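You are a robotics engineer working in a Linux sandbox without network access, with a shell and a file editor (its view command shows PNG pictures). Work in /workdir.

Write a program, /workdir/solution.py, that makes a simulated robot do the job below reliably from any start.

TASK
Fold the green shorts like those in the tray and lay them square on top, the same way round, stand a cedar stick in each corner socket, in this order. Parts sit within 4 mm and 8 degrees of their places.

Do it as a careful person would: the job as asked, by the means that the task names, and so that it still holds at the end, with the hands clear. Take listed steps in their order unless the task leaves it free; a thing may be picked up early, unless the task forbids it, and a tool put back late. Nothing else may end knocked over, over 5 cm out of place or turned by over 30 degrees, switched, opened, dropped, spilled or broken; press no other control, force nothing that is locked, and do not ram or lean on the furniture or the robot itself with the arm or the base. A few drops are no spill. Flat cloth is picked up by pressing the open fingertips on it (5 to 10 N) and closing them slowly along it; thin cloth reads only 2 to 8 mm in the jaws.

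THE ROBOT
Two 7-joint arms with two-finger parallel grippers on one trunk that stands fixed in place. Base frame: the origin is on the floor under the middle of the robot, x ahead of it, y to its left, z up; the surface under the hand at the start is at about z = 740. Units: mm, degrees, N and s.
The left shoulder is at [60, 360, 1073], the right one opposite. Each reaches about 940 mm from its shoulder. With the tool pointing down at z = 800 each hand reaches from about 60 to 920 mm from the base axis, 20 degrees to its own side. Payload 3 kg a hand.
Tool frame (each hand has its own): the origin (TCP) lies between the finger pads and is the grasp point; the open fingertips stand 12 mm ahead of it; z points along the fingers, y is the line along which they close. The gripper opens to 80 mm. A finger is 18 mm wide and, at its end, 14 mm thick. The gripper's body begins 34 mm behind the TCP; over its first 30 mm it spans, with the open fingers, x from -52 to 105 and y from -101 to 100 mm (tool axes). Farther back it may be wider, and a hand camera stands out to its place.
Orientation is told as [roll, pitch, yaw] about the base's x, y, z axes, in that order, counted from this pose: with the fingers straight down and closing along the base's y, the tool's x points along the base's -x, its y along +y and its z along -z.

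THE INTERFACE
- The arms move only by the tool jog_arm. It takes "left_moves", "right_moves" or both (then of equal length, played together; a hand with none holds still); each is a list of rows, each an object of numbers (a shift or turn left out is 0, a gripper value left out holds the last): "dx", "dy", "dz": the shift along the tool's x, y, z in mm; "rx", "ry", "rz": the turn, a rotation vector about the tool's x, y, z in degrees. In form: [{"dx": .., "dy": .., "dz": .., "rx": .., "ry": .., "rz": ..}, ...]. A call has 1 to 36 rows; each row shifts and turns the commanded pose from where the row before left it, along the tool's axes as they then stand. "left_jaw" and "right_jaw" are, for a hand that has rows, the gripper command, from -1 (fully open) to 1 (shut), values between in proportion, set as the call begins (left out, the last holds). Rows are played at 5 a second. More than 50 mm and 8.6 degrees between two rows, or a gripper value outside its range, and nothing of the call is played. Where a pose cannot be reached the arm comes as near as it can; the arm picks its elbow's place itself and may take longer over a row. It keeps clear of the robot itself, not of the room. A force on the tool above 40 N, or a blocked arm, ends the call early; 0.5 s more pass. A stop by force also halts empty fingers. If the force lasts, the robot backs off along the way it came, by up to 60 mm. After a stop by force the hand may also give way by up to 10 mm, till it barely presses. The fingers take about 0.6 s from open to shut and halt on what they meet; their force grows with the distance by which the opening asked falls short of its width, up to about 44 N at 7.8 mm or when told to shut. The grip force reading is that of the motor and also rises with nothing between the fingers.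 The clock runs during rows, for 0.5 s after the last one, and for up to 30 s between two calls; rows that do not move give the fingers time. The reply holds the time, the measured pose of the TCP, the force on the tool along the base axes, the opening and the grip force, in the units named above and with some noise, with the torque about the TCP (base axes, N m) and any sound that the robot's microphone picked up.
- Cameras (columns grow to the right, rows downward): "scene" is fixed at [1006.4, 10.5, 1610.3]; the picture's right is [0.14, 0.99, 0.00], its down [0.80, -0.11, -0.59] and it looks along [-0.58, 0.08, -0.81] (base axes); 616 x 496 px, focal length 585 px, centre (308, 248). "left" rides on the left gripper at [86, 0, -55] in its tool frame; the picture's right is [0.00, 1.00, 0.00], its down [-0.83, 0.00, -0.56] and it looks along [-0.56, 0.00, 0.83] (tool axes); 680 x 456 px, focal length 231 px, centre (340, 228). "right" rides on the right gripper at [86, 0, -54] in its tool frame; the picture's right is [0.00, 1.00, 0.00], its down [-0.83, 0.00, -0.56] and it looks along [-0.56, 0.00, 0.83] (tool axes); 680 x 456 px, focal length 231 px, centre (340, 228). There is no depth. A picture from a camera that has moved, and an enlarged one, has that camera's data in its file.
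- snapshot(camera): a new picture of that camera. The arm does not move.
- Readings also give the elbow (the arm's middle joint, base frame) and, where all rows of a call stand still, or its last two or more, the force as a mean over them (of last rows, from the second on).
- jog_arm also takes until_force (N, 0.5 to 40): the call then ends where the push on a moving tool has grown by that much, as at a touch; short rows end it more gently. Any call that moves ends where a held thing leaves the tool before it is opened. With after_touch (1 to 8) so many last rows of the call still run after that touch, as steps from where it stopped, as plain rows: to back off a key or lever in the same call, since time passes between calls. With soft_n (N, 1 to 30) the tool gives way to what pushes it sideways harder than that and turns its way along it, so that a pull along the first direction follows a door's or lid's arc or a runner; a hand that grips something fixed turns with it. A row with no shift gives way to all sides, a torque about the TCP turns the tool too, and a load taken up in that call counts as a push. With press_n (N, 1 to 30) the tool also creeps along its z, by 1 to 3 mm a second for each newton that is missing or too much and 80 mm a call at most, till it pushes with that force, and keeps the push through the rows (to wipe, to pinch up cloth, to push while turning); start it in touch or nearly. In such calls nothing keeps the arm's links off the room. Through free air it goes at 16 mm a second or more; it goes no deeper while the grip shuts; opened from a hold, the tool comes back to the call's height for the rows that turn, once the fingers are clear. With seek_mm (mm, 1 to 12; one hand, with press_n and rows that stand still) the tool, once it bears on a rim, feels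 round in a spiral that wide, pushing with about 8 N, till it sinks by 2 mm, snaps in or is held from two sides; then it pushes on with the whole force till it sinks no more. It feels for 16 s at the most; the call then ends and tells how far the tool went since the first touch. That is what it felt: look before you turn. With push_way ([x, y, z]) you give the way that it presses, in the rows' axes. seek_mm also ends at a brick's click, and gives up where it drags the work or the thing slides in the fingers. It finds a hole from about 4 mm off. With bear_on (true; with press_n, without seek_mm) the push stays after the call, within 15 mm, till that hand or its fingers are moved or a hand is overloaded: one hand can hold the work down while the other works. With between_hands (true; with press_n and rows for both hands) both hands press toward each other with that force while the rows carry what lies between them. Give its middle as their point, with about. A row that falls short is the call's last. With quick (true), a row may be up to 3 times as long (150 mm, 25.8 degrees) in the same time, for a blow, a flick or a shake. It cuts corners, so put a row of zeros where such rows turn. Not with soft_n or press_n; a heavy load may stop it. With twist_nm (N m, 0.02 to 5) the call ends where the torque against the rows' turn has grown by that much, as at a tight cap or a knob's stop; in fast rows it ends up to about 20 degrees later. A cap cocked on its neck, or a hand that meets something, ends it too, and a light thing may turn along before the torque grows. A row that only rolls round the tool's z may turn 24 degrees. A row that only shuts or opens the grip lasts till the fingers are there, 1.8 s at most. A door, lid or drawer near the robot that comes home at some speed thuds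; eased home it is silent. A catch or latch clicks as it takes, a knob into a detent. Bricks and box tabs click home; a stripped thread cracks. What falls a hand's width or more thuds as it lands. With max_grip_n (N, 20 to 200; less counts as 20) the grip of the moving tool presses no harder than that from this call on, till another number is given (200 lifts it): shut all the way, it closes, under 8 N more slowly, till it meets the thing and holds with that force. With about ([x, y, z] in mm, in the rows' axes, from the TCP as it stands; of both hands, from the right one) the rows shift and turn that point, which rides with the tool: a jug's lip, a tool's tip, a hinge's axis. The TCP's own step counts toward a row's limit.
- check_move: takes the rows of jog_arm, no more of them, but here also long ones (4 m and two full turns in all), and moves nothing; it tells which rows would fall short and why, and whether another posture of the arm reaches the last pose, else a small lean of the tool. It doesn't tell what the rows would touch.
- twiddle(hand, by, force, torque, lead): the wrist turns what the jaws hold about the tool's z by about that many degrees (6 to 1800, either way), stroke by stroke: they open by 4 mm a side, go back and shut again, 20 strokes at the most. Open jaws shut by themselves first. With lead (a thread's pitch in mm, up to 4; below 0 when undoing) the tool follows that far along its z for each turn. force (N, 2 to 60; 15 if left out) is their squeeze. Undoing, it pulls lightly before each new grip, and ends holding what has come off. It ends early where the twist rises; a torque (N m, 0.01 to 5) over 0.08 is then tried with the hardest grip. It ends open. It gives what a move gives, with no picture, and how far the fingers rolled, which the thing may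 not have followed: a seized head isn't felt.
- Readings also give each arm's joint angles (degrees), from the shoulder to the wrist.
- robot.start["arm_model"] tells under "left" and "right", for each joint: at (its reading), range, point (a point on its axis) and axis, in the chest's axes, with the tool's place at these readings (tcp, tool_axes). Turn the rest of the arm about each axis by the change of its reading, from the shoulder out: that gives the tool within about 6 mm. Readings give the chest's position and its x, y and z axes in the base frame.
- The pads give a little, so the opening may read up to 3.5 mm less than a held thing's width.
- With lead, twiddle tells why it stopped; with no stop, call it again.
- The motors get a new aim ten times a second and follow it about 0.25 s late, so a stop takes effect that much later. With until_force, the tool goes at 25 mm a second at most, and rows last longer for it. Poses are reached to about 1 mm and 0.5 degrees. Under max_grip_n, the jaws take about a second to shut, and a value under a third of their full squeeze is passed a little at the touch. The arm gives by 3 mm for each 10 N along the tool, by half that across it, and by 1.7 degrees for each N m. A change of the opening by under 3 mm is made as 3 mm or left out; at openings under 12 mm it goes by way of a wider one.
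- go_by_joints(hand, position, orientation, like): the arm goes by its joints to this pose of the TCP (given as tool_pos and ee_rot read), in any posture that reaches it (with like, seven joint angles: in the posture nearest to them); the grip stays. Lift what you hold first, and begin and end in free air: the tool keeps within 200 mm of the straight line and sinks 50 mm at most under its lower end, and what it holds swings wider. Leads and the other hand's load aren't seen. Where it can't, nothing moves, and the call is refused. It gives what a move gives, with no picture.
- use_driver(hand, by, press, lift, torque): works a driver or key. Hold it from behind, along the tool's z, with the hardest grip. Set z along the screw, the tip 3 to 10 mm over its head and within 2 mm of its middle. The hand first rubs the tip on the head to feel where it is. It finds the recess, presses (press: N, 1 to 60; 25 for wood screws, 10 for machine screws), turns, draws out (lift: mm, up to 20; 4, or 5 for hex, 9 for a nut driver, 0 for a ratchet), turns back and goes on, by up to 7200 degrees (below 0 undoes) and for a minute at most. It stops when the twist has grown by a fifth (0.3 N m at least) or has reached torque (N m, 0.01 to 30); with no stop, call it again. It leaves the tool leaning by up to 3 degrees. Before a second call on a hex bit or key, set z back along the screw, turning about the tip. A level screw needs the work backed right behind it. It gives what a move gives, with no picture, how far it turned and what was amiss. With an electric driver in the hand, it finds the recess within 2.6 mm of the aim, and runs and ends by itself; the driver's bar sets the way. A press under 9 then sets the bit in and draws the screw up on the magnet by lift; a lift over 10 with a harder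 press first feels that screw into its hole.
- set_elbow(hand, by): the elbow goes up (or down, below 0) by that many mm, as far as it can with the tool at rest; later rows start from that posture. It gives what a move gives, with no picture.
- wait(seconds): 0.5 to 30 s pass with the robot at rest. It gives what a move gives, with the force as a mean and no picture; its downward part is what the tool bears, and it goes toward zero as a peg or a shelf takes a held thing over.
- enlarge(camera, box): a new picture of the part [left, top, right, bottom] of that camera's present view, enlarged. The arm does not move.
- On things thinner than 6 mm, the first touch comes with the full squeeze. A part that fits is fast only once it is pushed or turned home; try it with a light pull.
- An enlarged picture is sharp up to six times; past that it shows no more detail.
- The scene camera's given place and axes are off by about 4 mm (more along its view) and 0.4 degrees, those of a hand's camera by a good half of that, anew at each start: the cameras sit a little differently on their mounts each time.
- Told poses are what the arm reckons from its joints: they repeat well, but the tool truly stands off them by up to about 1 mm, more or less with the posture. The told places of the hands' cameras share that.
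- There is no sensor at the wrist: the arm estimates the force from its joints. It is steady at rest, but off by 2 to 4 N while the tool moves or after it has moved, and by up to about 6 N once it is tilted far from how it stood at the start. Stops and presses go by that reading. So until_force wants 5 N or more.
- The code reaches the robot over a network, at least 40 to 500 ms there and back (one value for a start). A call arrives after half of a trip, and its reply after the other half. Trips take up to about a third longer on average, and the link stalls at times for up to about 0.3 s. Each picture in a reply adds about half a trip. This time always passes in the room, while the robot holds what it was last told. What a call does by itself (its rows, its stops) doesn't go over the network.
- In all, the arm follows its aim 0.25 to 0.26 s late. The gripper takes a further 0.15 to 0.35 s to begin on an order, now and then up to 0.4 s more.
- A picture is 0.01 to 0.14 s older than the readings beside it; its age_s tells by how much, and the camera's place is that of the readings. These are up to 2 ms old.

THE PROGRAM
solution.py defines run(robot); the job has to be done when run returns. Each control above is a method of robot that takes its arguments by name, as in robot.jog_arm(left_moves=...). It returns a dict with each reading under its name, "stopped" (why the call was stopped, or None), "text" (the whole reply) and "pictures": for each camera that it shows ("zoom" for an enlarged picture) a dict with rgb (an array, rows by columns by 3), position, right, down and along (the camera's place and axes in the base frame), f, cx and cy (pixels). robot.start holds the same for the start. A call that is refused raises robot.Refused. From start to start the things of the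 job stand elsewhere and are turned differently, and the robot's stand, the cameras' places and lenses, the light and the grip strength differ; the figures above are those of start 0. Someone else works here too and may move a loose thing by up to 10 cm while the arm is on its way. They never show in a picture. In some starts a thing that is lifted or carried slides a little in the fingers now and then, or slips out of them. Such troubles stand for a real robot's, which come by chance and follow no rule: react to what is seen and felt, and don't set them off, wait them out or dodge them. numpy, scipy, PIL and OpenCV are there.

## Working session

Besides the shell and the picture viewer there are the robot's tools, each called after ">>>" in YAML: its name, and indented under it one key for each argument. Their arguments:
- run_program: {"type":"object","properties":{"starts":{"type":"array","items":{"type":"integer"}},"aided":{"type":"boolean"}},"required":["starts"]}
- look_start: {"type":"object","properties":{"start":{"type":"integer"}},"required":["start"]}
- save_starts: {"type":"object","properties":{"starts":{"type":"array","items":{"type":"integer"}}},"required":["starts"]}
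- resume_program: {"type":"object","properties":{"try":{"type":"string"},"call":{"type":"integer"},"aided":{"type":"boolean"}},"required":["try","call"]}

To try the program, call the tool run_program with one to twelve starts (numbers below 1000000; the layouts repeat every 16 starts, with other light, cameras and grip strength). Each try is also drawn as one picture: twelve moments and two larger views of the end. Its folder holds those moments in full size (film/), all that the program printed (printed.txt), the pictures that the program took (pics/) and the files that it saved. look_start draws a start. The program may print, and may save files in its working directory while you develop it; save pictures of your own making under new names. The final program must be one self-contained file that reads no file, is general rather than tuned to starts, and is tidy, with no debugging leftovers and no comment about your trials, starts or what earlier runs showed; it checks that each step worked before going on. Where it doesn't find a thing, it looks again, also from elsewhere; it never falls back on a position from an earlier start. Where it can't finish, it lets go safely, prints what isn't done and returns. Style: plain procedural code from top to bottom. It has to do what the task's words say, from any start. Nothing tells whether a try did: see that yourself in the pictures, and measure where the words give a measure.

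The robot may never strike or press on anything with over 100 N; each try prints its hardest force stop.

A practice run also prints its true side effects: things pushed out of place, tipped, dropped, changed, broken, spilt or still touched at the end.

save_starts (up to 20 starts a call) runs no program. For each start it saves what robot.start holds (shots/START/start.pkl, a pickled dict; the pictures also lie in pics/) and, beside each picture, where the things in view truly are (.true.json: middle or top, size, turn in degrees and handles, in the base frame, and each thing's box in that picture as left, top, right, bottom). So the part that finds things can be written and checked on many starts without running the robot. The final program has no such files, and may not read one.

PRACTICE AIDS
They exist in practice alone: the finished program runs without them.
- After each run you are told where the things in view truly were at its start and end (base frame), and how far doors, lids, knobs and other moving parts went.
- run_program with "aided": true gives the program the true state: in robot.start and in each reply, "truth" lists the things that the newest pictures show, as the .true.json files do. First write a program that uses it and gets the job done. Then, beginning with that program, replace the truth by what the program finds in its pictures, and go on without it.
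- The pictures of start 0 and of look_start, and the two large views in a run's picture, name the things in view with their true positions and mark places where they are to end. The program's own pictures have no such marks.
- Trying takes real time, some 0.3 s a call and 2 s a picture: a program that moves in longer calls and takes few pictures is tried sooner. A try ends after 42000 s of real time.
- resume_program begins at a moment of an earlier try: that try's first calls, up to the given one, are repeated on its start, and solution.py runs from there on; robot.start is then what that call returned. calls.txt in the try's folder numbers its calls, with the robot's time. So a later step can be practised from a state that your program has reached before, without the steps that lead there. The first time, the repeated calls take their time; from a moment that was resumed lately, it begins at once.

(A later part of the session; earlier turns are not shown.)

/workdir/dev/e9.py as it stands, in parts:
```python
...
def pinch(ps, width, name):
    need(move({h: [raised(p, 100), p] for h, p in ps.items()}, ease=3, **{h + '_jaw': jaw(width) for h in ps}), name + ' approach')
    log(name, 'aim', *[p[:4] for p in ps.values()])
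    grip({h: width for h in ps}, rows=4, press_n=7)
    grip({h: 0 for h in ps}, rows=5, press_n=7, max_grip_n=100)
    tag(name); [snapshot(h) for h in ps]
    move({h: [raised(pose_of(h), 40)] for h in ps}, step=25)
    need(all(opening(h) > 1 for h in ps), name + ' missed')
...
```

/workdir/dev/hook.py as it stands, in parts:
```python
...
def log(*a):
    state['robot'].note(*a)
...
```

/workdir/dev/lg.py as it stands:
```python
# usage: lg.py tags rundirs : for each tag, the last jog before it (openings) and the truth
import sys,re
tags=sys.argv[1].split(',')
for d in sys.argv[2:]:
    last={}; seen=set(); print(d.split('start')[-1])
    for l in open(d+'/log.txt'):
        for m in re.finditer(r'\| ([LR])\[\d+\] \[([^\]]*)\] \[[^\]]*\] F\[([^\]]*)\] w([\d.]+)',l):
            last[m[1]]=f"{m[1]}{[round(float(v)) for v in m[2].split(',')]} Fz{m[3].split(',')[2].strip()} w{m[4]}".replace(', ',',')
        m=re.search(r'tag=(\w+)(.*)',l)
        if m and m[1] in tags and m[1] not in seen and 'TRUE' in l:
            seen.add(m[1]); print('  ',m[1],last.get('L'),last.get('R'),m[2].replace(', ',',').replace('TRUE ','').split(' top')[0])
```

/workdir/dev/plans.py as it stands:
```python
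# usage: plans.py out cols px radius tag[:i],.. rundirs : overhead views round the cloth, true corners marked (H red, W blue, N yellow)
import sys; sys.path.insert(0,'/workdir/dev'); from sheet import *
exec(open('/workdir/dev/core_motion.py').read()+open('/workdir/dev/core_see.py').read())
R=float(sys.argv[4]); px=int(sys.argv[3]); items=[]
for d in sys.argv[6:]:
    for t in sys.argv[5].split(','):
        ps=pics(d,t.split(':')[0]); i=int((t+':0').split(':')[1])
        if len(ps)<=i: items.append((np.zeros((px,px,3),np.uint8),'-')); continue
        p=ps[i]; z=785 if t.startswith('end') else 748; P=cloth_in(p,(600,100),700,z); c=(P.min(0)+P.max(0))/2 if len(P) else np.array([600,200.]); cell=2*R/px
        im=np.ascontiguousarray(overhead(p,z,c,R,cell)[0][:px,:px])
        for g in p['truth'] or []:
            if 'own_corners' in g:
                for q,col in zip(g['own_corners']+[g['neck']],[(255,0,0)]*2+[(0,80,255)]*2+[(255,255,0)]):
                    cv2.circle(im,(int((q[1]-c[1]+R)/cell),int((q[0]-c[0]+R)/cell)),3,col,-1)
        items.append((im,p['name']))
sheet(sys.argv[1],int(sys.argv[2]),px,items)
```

View /workdir/tmp/s.png

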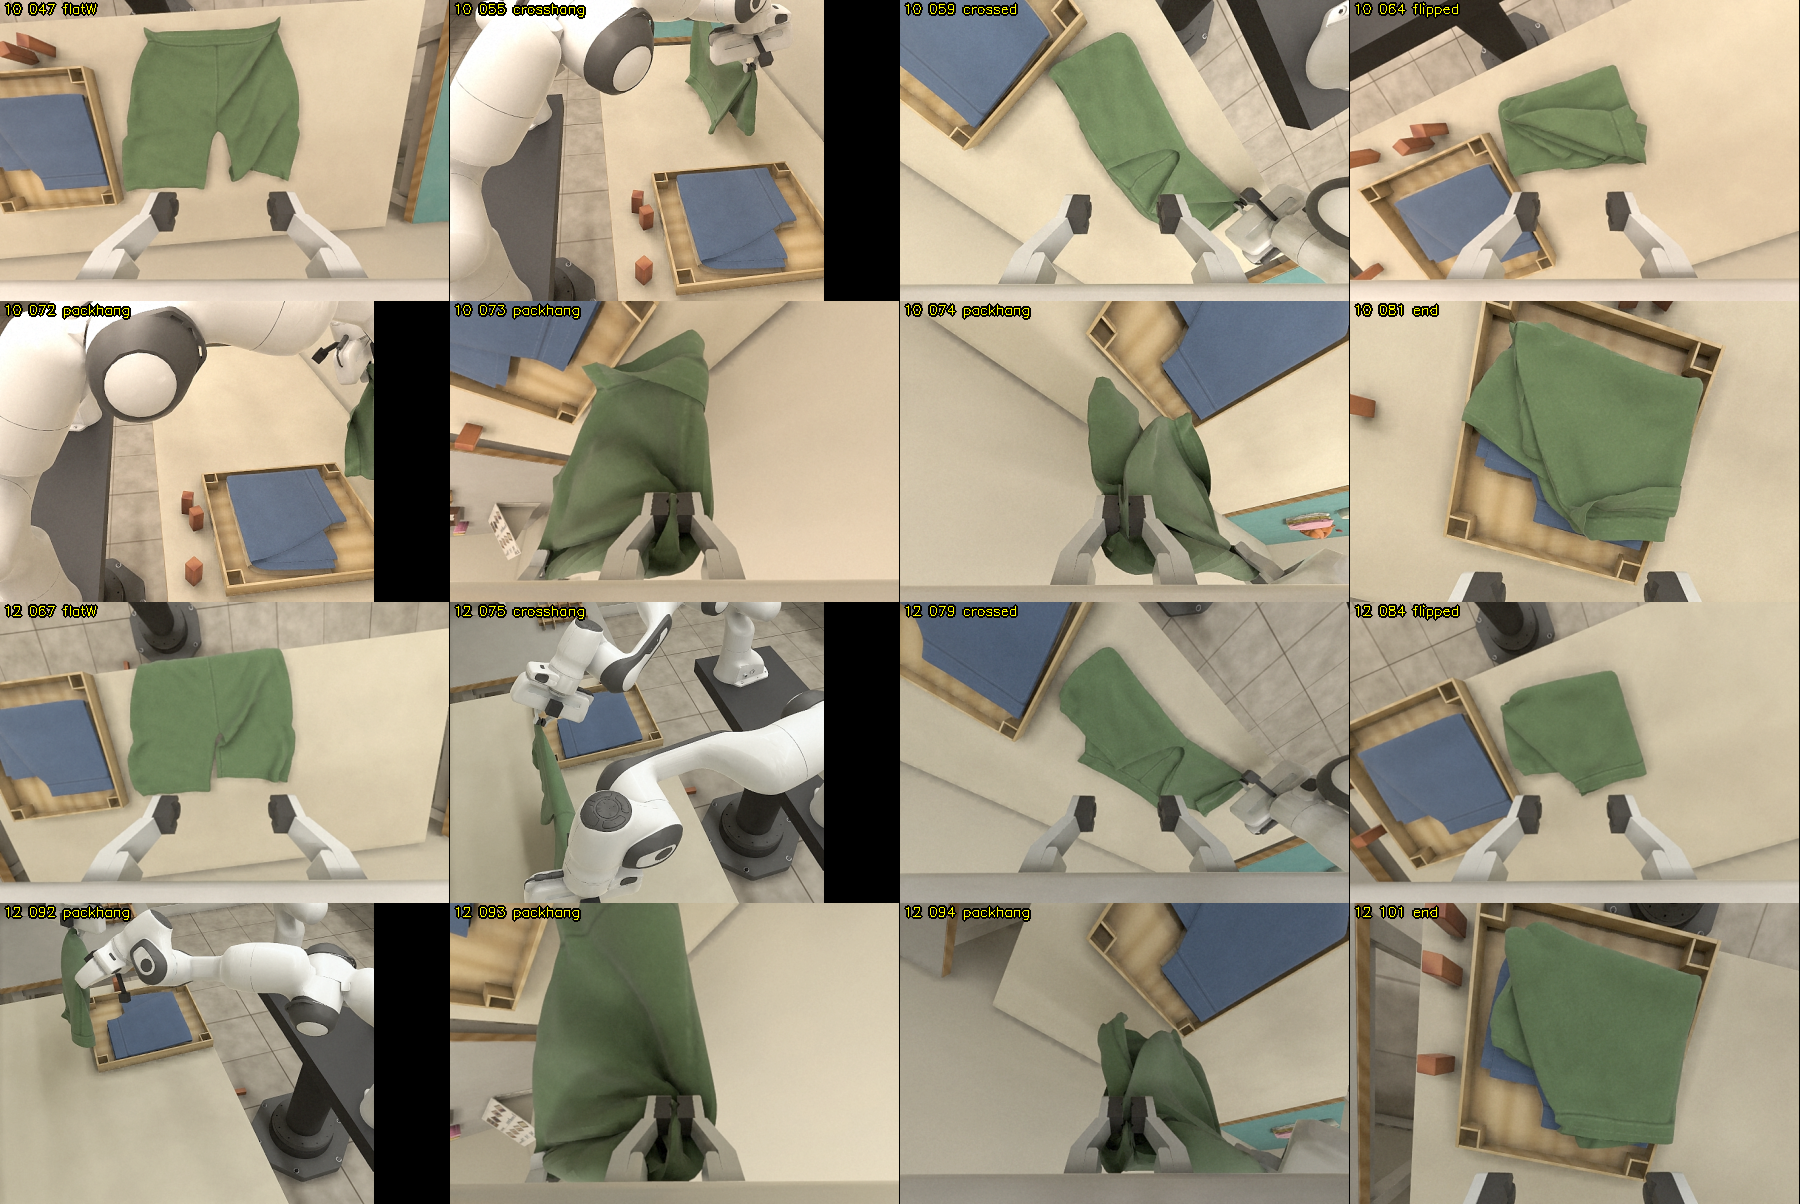

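```bash
cd /workdir && python3 dev/sheet.py tmp/s.png 4 450 flatW,crosshang,crossed,flipped,packhang:0,packhang:1,packhang:2,end:1 runs/012_start{10,12}; python3 dev/lg.py waist,waisthang,flatW,seams,crosshang,crossed,flipped,corners,packhang runs/012_start{10,12,0,31} | cut -c1-180; grep "^#" runs/012_start1[02]/log.txt | cut -c12-
```

```text
10
   waist L[466,451,755] Fz7.1 w5.0 R[467,117,754] Fz7.1 w5.2  H[[848,589,755],[762,-14,749]] W[[449,105,749],[446,461,758]] N[459,290,742]
   waisthang L[822,401,1223] Fz0.0 w3.2 R[821,63,1223] Fz-2.1 w5.0  H[[882,447,769],[905,28,786]] W[[814,56,1204],[803,412,1218]] N[822,240,1213]
   flatW L[647,313,1135] Fz-1.8 w59.4 R[429,-156,1003] Fz0.5 w60.4  H[[806,521,754],[803,1,753]] W[[348,134,749],[346,491,758]] N[360,325,746]
   seams L[625,532,755] Fz7.2 w4.8 R[614,54,754] Fz7.9 w8.6  H[[791,533,756],[783,-7,753]] W[[351,125,751],[352,497,757]] N[359,319,745]
   crosshang L[700,567,1045] Fz0.5 w4.4 R[701,58,1044] Fz-1.5 w3.6  H[[768,578,877],[721,-2,867]] W[[648,129,774],[658,491,761]] N[687,312,761]
   crossed L[400,566,762] Fz2.0 w4.4 R[512,174,1043] Fz-0.7 w43.6  H[[564,596,755],[565,-10,753]] W[[548,138,743],[580,483,741]] N[572,317,742]
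   flipped L[534,159,1037] Fz0.5 w44.0 R[429,-251,1002] Fz0.7 w43.6  H[[527,143,751],[563,-14,753]] W[[546,136,742],[507,299,775]] N[571,313,742]
   corners L[427,288,755] Fz8.2 w4.8 R[409,44,756] Fz7.2 w6.8  H[[527,141,752],[530,-17,760]] W[[546,135,742],[500,303,774]] N[563,312,743]
   packhang L[807,-57,1079] Fz0.9 w4.8 R[806,-308,1081] Fz0.8 w4.8  H[[855,-229,976],[821,-339,948]] W[[784,-151,841],[939,-134,897]] N[834,-34,978]
12
   waist L[624,345,756] Fz6.7 w3.6 R[695,35,756] Fz5.1 w5.4  H[[744,487,773],[812,18,749]] W[[674,14,748],[609,356,744]] N[649,186,741]
   waisthang L[865,367,1223] Fz-2.3 w3.3 R[864,37,1223] Fz1.2 w5.4  H[[918,412,759],[910,-1,804]] W[[861,23,1197],[858,379,1207]] N[869,202,1208]
   flatW L[690,283,1135] Fz-0.7 w59.7 R[428,-186,1004] Fz1.0 w59.7  H[[859,475,753],[832,13,752]] W[[449,95,667],[445,452,672]] N[444,279,673]
   seams L[673,481,755] Fz7.4 w3.0 R[664,31,755] Fz6.9 w5.4  H[[845,475,756],[822,3,750]] W[[452,83,674],[445,462,686]] N[444,278,675]
   crosshang L[852,537,1046] Fz-2.4 w2.7 R[850,28,1044] Fz-1.4 w5.1  H[[915,534,872],[877,-7,869]] W[[841,101,754],[823,481,769]] N[835,297,757]
   crossed L[549,535,761] Fz1.1 w2.7 R[615,106,1057] Fz-1.6 w44.4  H[[725,544,777],[714,-2,754]] W[[829,101,748],[807,481,756]] N[818,297,743]
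   flipped L[684,132,1039] Fz0.2 w44.1 R[429,-280,1001] Fz1.4 w44.4  H[[640,140,749],[713,-3,754]] W[[828,101,747],[803,102,776]] N[819,274,762]
   corners L[574,251,755] Fz6.3 w4.2 R[559,16,756] Fz7.4 w5.7  H[[638,139,750],[691,-7,754]] W[[828,102,746],[804,103,775]] N[810,278,762]
   packhang L[836,-87,1081] Fz-3.9 w3.9 R[838,-330,1080] Fz-1.8 w5.4  H[[882,-203,1022],[862,-325,945]] W[[856,-146,817],[932,-199,889]] N[899,-30,906]
0
   waist L[584,325,755] Fz6.7 w7.5 R[653,31,755] Fz7.4 w6.3  H[[792,538,747],[799,-16,742]] W[[636,12,748],[570,331,741]] N[601,188,742]
   waisthang L[864,352,1224] Fz-1.0 w4.2 R[860,31,1223] Fz1.2 w7.0  H[[837,386,764],[920,-21,793]] W[[858,16,1204],[860,360,1208]] N[864,207,1208]
31
   waist L[497,414,755] Fz7.0 w6.7 R[550,122,755] Fz7.1 w6.7  H[[816,652,762],[768,82,749]] W[[531,96,751],[500,410,741]] N[511,275,742]
art10/log.txt:# h1 aim [521.2, 256.5, 757.0, 83.5]
art10/log.txt:# h2 aim [443.8, 120.1, 757.0, 42.3]
art10/log.txt:# waist aim [464.2, 452.7, 757.0, -45.0] [468.4, 114.7, 757.0, 45.0]
art10/log.txt:# seams aim [625.0, 532.0, 757.0, 90.0] [613.0, 54.0, 757.0, 90.0]
art10/log.txt:# corners aim [408.4, 41.7, 757.0, 45.0] [427.2, 288.8, 757.0, -45.0]
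art10/log.txt:# held 4.8 4.8
art12/log.txt:# h1 aim [587.8, 351.6, 757.0, 70.3]
art12/log.txt:# h2 aim [591.2, 116.7, 757.0, 45.2]
art12/log.txt:# waist aim [622.1, 347.2, 757.0, -45.0] [694.3, 32.0, 757.0, 45.0]
art12/log.txt:# seams aim [672.0, 482.0, 757.0, 90.0] [662.0, 30.0, 757.0, 90.0]
art12/log.txt:# corners aim [558.4, 13.9, 757.0, 45.0] [574.3, 251.8, 757.0, -45.0]
art12/log.txt:# held 3.9 5.4
```

View /workdir/tmp/s.png

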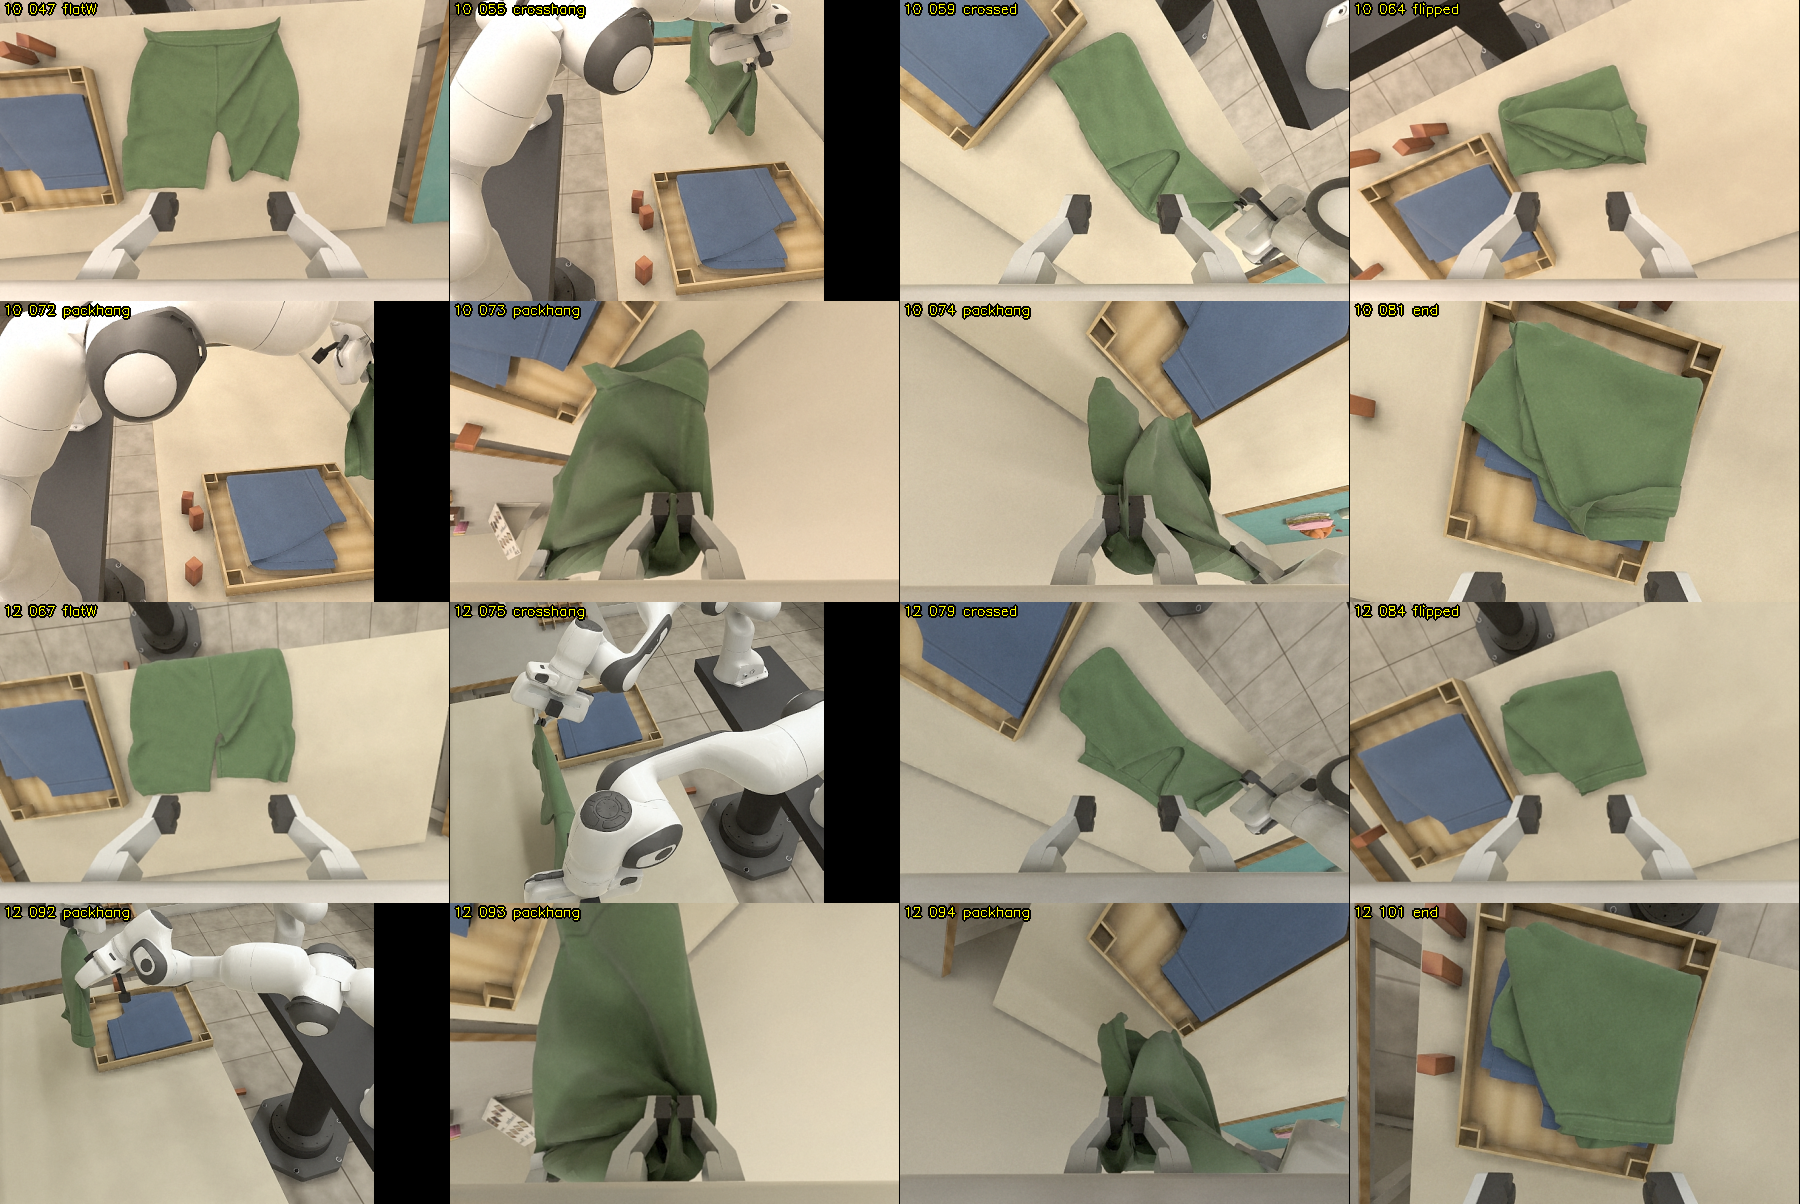

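```bash
cd /workdir
cat > dev/ft.py <<'E'
# usage: ft.py rundir first last : compact poses/forces per call
import sys,re
for l in open(sys.argv[1]+'/log.txt'):
    m=re.match(r'(\d+) t=',l)
    if m and int(sys.argv[2])<=int(m[1])<=int(sys.argv[3]) and 'jog' in l:
        s=m[1]
        for q in re.finditer(r'\| ([LR])\[(\d+)\] \[([^\]]*)\] \[[^\]]*\] F\[([^\]]*)\] w([\d.]+)',l):
            f=lambda t:','.join(str(round(float(v))) for v in t.split(',')); s+=f" {q[1]}{q[2]} {f(q[3])} F{f(q[4])} w{q[5]}"
        print(s,'STOP' if 'STOP' in l else '')
E
for a in "0 60 64" "31 45 47" "10 40 45" "12 60 64" "2 39 41" "4 49 50" "12 50 53"; do set -- $a; echo s$1; python3 dev/ft.py runs/012_start$1 $2 $3; done
```

```text
s0
61 L3 582,324,792 F0,-3,-2 w4.2 R3 652,31,792 F-2,2,0 w6.1 
62 L20 864,352,1224 F0,-20,-1 w4.2 R20 860,31,1223 F-1,20,1 w7.0 
64 L21 809,394,1135 F1,-1,-1 w4.1 R21 813,26,1136 F0,0,3 w0.0 STOP
s31
46 L3 497,414,793 F0,-5,0 w6.3 R3 550,120,790 F0,3,-3 w6.3 
47 L20 546,489,1078 F0,-2,1 w0.0 R20 549,147,1078 F2,-1,-2 w4.8 STOP
s10
41 L3 465,451,793 F0,-4,0 w4.6 R3 466,117,792 F0,5,-1 w5.2 
42 L20 822,401,1223 F1,-6,0 w3.2 R20 821,63,1223 F1,5,-2 w5.0 
44 L21 365,484,764 F-1,-16,1 w3.4 R21 368,142,765 F1,14,0 w5.0 
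45 L1 365,480,764 F-1,-1,1 w59.4 R1 366,146,766 F1,-1,0 w60.4 
s12
61 L3 622,344,790 F0,-4,-1 w3.3 R3 692,35,789 F0,5,0 w5.4 
62 L19 865,367,1223 F-3,-12,-2 w3.3 R19 864,37,1223 F0,10,1 w5.4 
64 L22 410,452,764 F-2,-19,-2 w3.3 R22 414,115,767 F-1,19,0 w5.4 
s2
40 L3 579,238,793 F1,1,0 w6.7 
41 L27 606,294,1406 F2,2,2 w0.0 STOP
s4
49 R3 620,276,792 F0,2,-3 w7.6 
50 L21 457,522,1272 F-2,-1,-2 w5.4 R21 455,-18,1272 F0,0,2 w0.0 STOP
s12
50 L19 519,531,1235 F0,-2,-2 w2.7 R19 520,-8,1235 F-1,2,0 w6.3 
52 L15 825,530,919 F-1,0,-1 w2.7 R15 826,-8,921 F-1,-1,-1 w6.3 
53 L1 824,530,920 F-1,0,0 w70.2 R1 826,-8,921 F-1,-1,0 w69.9 
```

```bash
cd /workdir; ls; ls dev; cat dev/core_motion.py dev/core_see.py dev/hook.py
```

```text
dev
pics
runs
shots
solution.py
start0
tmp
base.py
core_motion.py
core_see.py
e1.py
e2.py
e3.py
e4.py
e5.py
e6.py
e7.py
e8.py
e9.py
fake.py
ft.py
hook.py
kin.py
lg.py
mont.py
plans.py
qs.py
sheet.py
import numpy as np
import cv2
from scipy import ndimage
from scipy.optimize import least_squares, minimize
from scipy.spatial.transform import Rotation

HANDS = ('left', 'right')
SIDE = {'left': 1.0, 'right': -1.0}
SHOULDER = {'left': np.array([60.0, 360.0, 1073.0]), 'right': np.array([60.0, -360.0, 1073.0])}
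TOOL_DOWN = np.diag([-1.0, 1.0, -1.0])
CAMERA_AT = np.array([85.5, 0.0, -54.5])
CAMERA_AXES = np.array([[0.0, 1.0, 0.0], [-0.8269, 0.0, -0.5624], [-0.5624, 0.0, 0.8269]]).T
CAMERA_TILT = 34.2
TABLE = 740.0
FINGERTIP = 12.0
EASY_REACH = 695.0

state = {}


# ---------------------------------------------------------------- motion
# A pose is (x, y, z, yaw, lean_x, lean_y): the tool points down, is turned by
# yaw, and its fingers are then leant toward (lean_x, lean_y), all in degrees.

def unit(degrees):
    return np.array([np.cos(np.radians(degrees)), np.sin(np.radians(degrees))])


def heading(vector):
    return np.degrees(np.arctan2(vector[1], vector[0]))


def wrap(angle, period=360.0):
    return (angle + period / 2) % period - period / 2


def pose(xy, z, yaw, lean=(0.0, 0.0)):
    return np.array([xy[0], xy[1], z, yaw, lean[0], lean[1]], float)


def raised(p, dz):
    return p + [0, 0, dz, 0, 0, 0]


def tool_axes(p):
    lean = Rotation.from_rotvec([p[5], -p[4], 0.0], degrees=True)
    return (lean * Rotation.from_euler('z', p[3], degrees=True)).as_matrix() @ TOOL_DOWN


def pose_of(hand):
    reply = state['reply']
    turn = Rotation.from_euler('xyz', reply[hand + '_ee_rot'], degrees=True)
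    fingers = turn.apply([0.0, 0.0, -1.0])
    lean = np.degrees(np.arccos(np.clip(-fingers[2], -1, 1))) * unit(heading(fingers))
    upright = Rotation.from_rotvec([-lean[1], lean[0], 0.0], degrees=True) * turn
    yaw = heading(upright.apply([1.0, 0.0, 0.0]))
    last = state['yaw'][hand]
    return np.array([*reply[hand + '_tool_pos'], last + wrap(yaw - last), *lean])


def opening(hand):
    return state['reply'][hand + '_grip_width']


def jaw(width):
    return float(np.clip(1 - width / 40.0, -1, 1))


def jog(**arguments):
    state['reply'] = state['robot'].jog_arm(**arguments)
    return state['reply']


def step_between(a, b):
    axes = tool_axes(a)
    return axes.T @ (b[:3] - a[:3]), Rotation.from_matrix(axes.T @ tool_axes(b)).as_rotvec(degrees=True)


def move(ways, step=48.0, ease=2, rest=0, **options):
    """Takes each hand in `ways` through its poses, leg by leg together. True unless a stop ended it."""
    ways = {hand: np.array([pose_of(hand), *poses]) for hand, poses in ways.items()}
    cost = 1e-6
    for way in ways.values():
        legs = np.diff(way, axis=0)
        turn = np.hypot(legs[:, 3], np.linalg.norm(legs[:, 4:], axis=1))
        cost = np.maximum(cost, np.maximum(np.linalg.norm(legs[:, :3], axis=1) / step, turn / 8.0))
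    marks = np.r_[0.0, np.cumsum(cost)]
    count = int(np.ceil(marks[-1]))
    while True:
        speed = np.convolve(np.ones(count), np.ones(ease))
        along = np.r_[0.0, np.cumsum(speed) / speed.sum(), np.ones(rest)] * marks[-1]
        paths = {hand: np.column_stack([np.interp(along, marks, column) for column in way.T]) for hand, way in ways.items()}
        steps = {hand: [step_between(a, b) for a, b in zip(path, path[1:])] for hand, path in paths.items()}
        if all(np.linalg.norm(turn) < 8.5 for rows in steps.values() for _, turn in rows):
            break
        count += 1
    for first in range(0, len(along) - 1, 36):
        moves = {hand + '_moves': [dict(zip(('dx', 'dy', 'dz', 'rx', 'ry', 'rz'), map(float, [*shift, *turn])))
                                   for shift, turn in rows[first:first + 36]] for hand, rows in steps.items()}
        reply = jog(**moves, **options)
        for hand, path in paths.items():
            state['yaw'][hand] = path[min(first + 36, len(path) - 1), 3]
        if reply['stopped']:
            return False
    return True


def spin(hand, yaw, rest=1):
    """Turns an upright tool about the vertical to this yaw."""
    turn = yaw - pose_of(hand)[3]
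    speed = np.convolve(np.ones(int(abs(turn) // 23) + 1), np.ones(3))
    rows = [{'rz': float(-turn * share)} for share in speed / speed.sum()]
    jog(**{hand + '_moves': rows + [{'dz': 0.0}] * rest})
    state['yaw'][hand] = yaw


def grip(widths, rows=1, **options):
    for hand, width in widths.items():
        options[hand + '_moves'] = [{'dz': 0.0}] * rows
        options[hand + '_jaw'] = jaw(width)
    return jog(**options)


def stretch(hand, p):
    """How far the wrist is from the shoulder in this pose."""
    fingers = tool_axes(p)[:, 2]
    out = p[:3] - 207 * fingers - SHOULDER[hand]
    return np.hypot(out @ fingers, np.linalg.norm(np.cross(out, fingers)) - 88)


def reaching(hand, p, most=45.0, way=None):
    """The pose, leant along `way` (else away from the shoulder) as little as brings it within easy reach."""
    way = unit(heading(p[:2] - SHOULDER[hand][:2])) if way is None else way
    leant = [p + [0, 0, 0, 0, *(angle * way)] for angle in np.arange(0.0, most + 1, 2.0)]
    return min(leant, key=lambda q: max(stretch(hand, q), EASY_REACH))


def camera_pose(point, yaw, lean):
    """The tool pose that puts the hand's camera at this point."""
    p = pose(point, point[2], yaw, lean)
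    p[:3] -= tool_axes(p) @ CAMERA_AT
    return p


def viewpoint(hand, xy, z, height):
    """A pose from which the hand's camera looks down at the place, as steeply as the arm's reach allows."""
    yaw = heading(np.asarray(xy) - SHOULDER[hand][:2])
    for slant in range(0, 62, 2):
        p = camera_pose([*(xy - height * np.tan(np.radians(slant)) * unit(yaw)), z + height], yaw, (slant - 22) * unit(yaw))
        if stretch(hand, p) < EASY_REACH:
            break
    return p


# ---------------------------------------------------------------- pictures

def project(picture, points):
    offset = np.asarray(points, float) - picture['position']
    depth = offset @ picture['along']
    return np.stack([picture['cx'] + picture['f'] * (offset @ picture['right']) / depth,
                     picture['cy'] + picture['f'] * (offset @ picture['down']) / depth], axis=-1)


def rays(picture, pixels):
    pixels = np.asarray(pixels, float)
    return (picture['along'] + (pixels[..., :1] - picture['cx']) / picture['f'] * picture['right']
            + (pixels[..., 1:] - picture['cy']) / picture['f'] * picture['down'])


def on_level(picture, pixels, z):
    ray = rays(picture, pixels)
    return picture['position'] + ray * (z - picture['position'][2]) / ray[..., 2:]


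def snapshot(hand):
    return state['robot'].snapshot(camera=hand)['pictures'][hand]


def close_up(hand, point, radius):
    """An enlarged picture that shows `radius` mm above and below the point."""
    p = pose_of(hand)
    axes = tool_axes(p)
    x, y, depth = (axes @ CAMERA_AXES).T @ (np.asarray(point, float) - p[:3] - axes @ CAMERA_AT)
    wide = state['robot'].start['pictures'][hand]
    height, width = wide['rgb'].shape[:2]
    half = np.clip(wide['f'] * radius / depth, height / 12, height / 2 - 1)
    column = np.clip(wide['cx'] + wide['f'] * x / depth, half, width - half)
    row = np.clip(wide['cy'] + wide['f'] * y / depth, half, height - half)
    box = [int(column - half), int(row - half), int(column + half), int(row + half)]
    return state['robot'].enlarge(camera=hand, box=box)['pictures']['zoom']

def overhead(picture, z, centre, radius, cell=2.0):
    """The picture redrawn as a map of level z: its colours, where it has any, and each cell's x and y."""
    span = np.arange(-radius, radius + cell / 2, cell)
    places = np.stack(np.meshgrid(centre[0] + span, centre[1] + span, indexing='ij'), axis=-1)
    points = np.dstack([places, np.full(places.shape[:2], z)])
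    pixels = project(picture, points).astype(np.float32)
    height, width = picture['rgb'].shape[:2]
    seen = ((points - picture['position']) @ picture['along'] > 1) & (pixels > 1).all(-1) & (pixels < [width - 2, height - 2]).all(-1)
    colours = cv2.remap(cv2.GaussianBlur(picture['rgb'], (0, 0), 1.0), pixels - 0.5, None, cv2.INTER_LINEAR)
    return colours * seen[..., None], seen, places


def tints(colours):
    """How far green stands above red, and above blue, as logarithms."""
    level = np.log(colours.astype(np.float32) + 4)
    return level[..., 1] - level[..., 0], level[..., 1] - level[..., 2]


def green(colours):
    over_red, over_blue = tints(colours)
    return (over_red > 0.06) & (over_blue > 0.16)


def largest(mask):
    labels, count = ndimage.label(ndimage.binary_opening(mask, np.ones((3, 3))))
    if count == 0:
        return labels > 0
    return ndimage.binary_fill_holes(labels == 1 + np.argmax(np.bincount(labels.ravel())[1:]))


def cloth_in(picture, centre, radius=600.0, z=TABLE + 8):
    """The places that the green shorts cover."""
    colours, seen, places = overhead(picture, z, centre, radius)
    return places[largest(green(colours) & seen)]


def tip_of(points, way):
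    """The outline's farthest tip along `way`, and the direction from it into the cloth."""
    along = points @ way
    tip = points[along > along.max() - 4].mean(axis=0)
    tip = tip + way * (along.max() - tip @ way)
    inward = points[np.linalg.norm(points - tip, axis=1) < 55].mean(axis=0) - tip
    return tip, inward / np.linalg.norm(inward)



# ======== dev hook ========
import pickle, json as _json
class Spy:
    def __init__(s, robot):
        s.r = robot; s.start = robot.start; s.Refused = robot.Refused; s.n = 0; s.log = open('log.txt', 'w'); s.truth = robot.start.get('truth'); s.t = 0; s.tag = ''
    def note(s, *a):
        s.log.write('# ' + ' '.join(str(np.round(x, 1).tolist()) if isinstance(x, (np.ndarray, float, np.floating)) else str(x) for x in a) + '\n'); s.log.flush()
    def __getattr__(s, name):
        def call(**kw):
            r = getattr(s.r, name)(**kw); s.n += 1
            s.t = r.get('clock', s.t)
            opts = {k: (round(v, 2) if isinstance(v, float) else v) for k, v in kw.items() if not k.endswith('_moves')}
            line = f'{s.n} t={s.t} {name} {opts}'
            for h in HANDS:
                if h + '_moves' in kw or kw.get('hand') == h:
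                    if h + '_tool_pos' in r:
                        line += f" | {h[0].upper()}[{len(kw.get(h + '_moves', []))}] {r[h + '_tool_pos']} {r[h + '_ee_rot']} F{r[h + '_contact_force']} w{r[h + '_grip_width']} q{[int(q) for q in r[h + '_joint angles']]}"
            if r.get('stopped'): line += ' STOP ' + r['stopped'][:80]
            for l in r['text'].split('\n'):
                if 'short' in l or 'sound' in l or 'heard' in l or 'left the' in l or 'slid' in l: line += ' !! ' + l[:150]
            if r.get('pictures'):
                s.truth = r.get('truth')
                for c, p in r['pictures'].items():
                    q = dict(p); q['rgb'] = cv2.imencode('.png', p['rgb'])[1]; q['truth'] = s.truth; q['tag'] = s.tag; q['hands'] = {h: pose_of(h) for h in HANDS}
                    pickle.dump(q, open(f'p{s.n:03d}.pkl', 'wb'))
                line += ' tag=' + s.tag
                for t in s.truth or []:
                    if 'own_corners' in t: line += f" TRUE H{[[int(v) for v in c] for c in t['own_corners'][:2]]} W{[[int(v) for v in c] for c in t['own_corners'][2:]]} N{[int(v) for v in t['neck']]} top{t['top_z']} open{t['lies_open']}"
            s.log.write(line + '\n'); s.log.flush()
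            return r
        return call
def begin(robot):
    spy = Spy(robot)
    state.update(robot=spy, reply=robot.start, yaw={'left': -70.0, 'right': 70.0})
    return spy
def true(name):
    return [t for t in state['robot'].truth if t['name'] == name]
def log(*a):
    state['robot'].note(*a)
def tag(t):
    state['robot'].tag = t
def G():
    return true('green shorts')[0]
def hang_views(holder, taker, ztip, yaws, name):
    hp = pose_of(holder); s = SIDE[taker]
    for y in yaws:
        if abs(y - pose_of(holder)[3]) > 2: spin(holder, y)
        tag(name); close_up(taker, [hp[0], hp[1], ztip + 70], 130)
```

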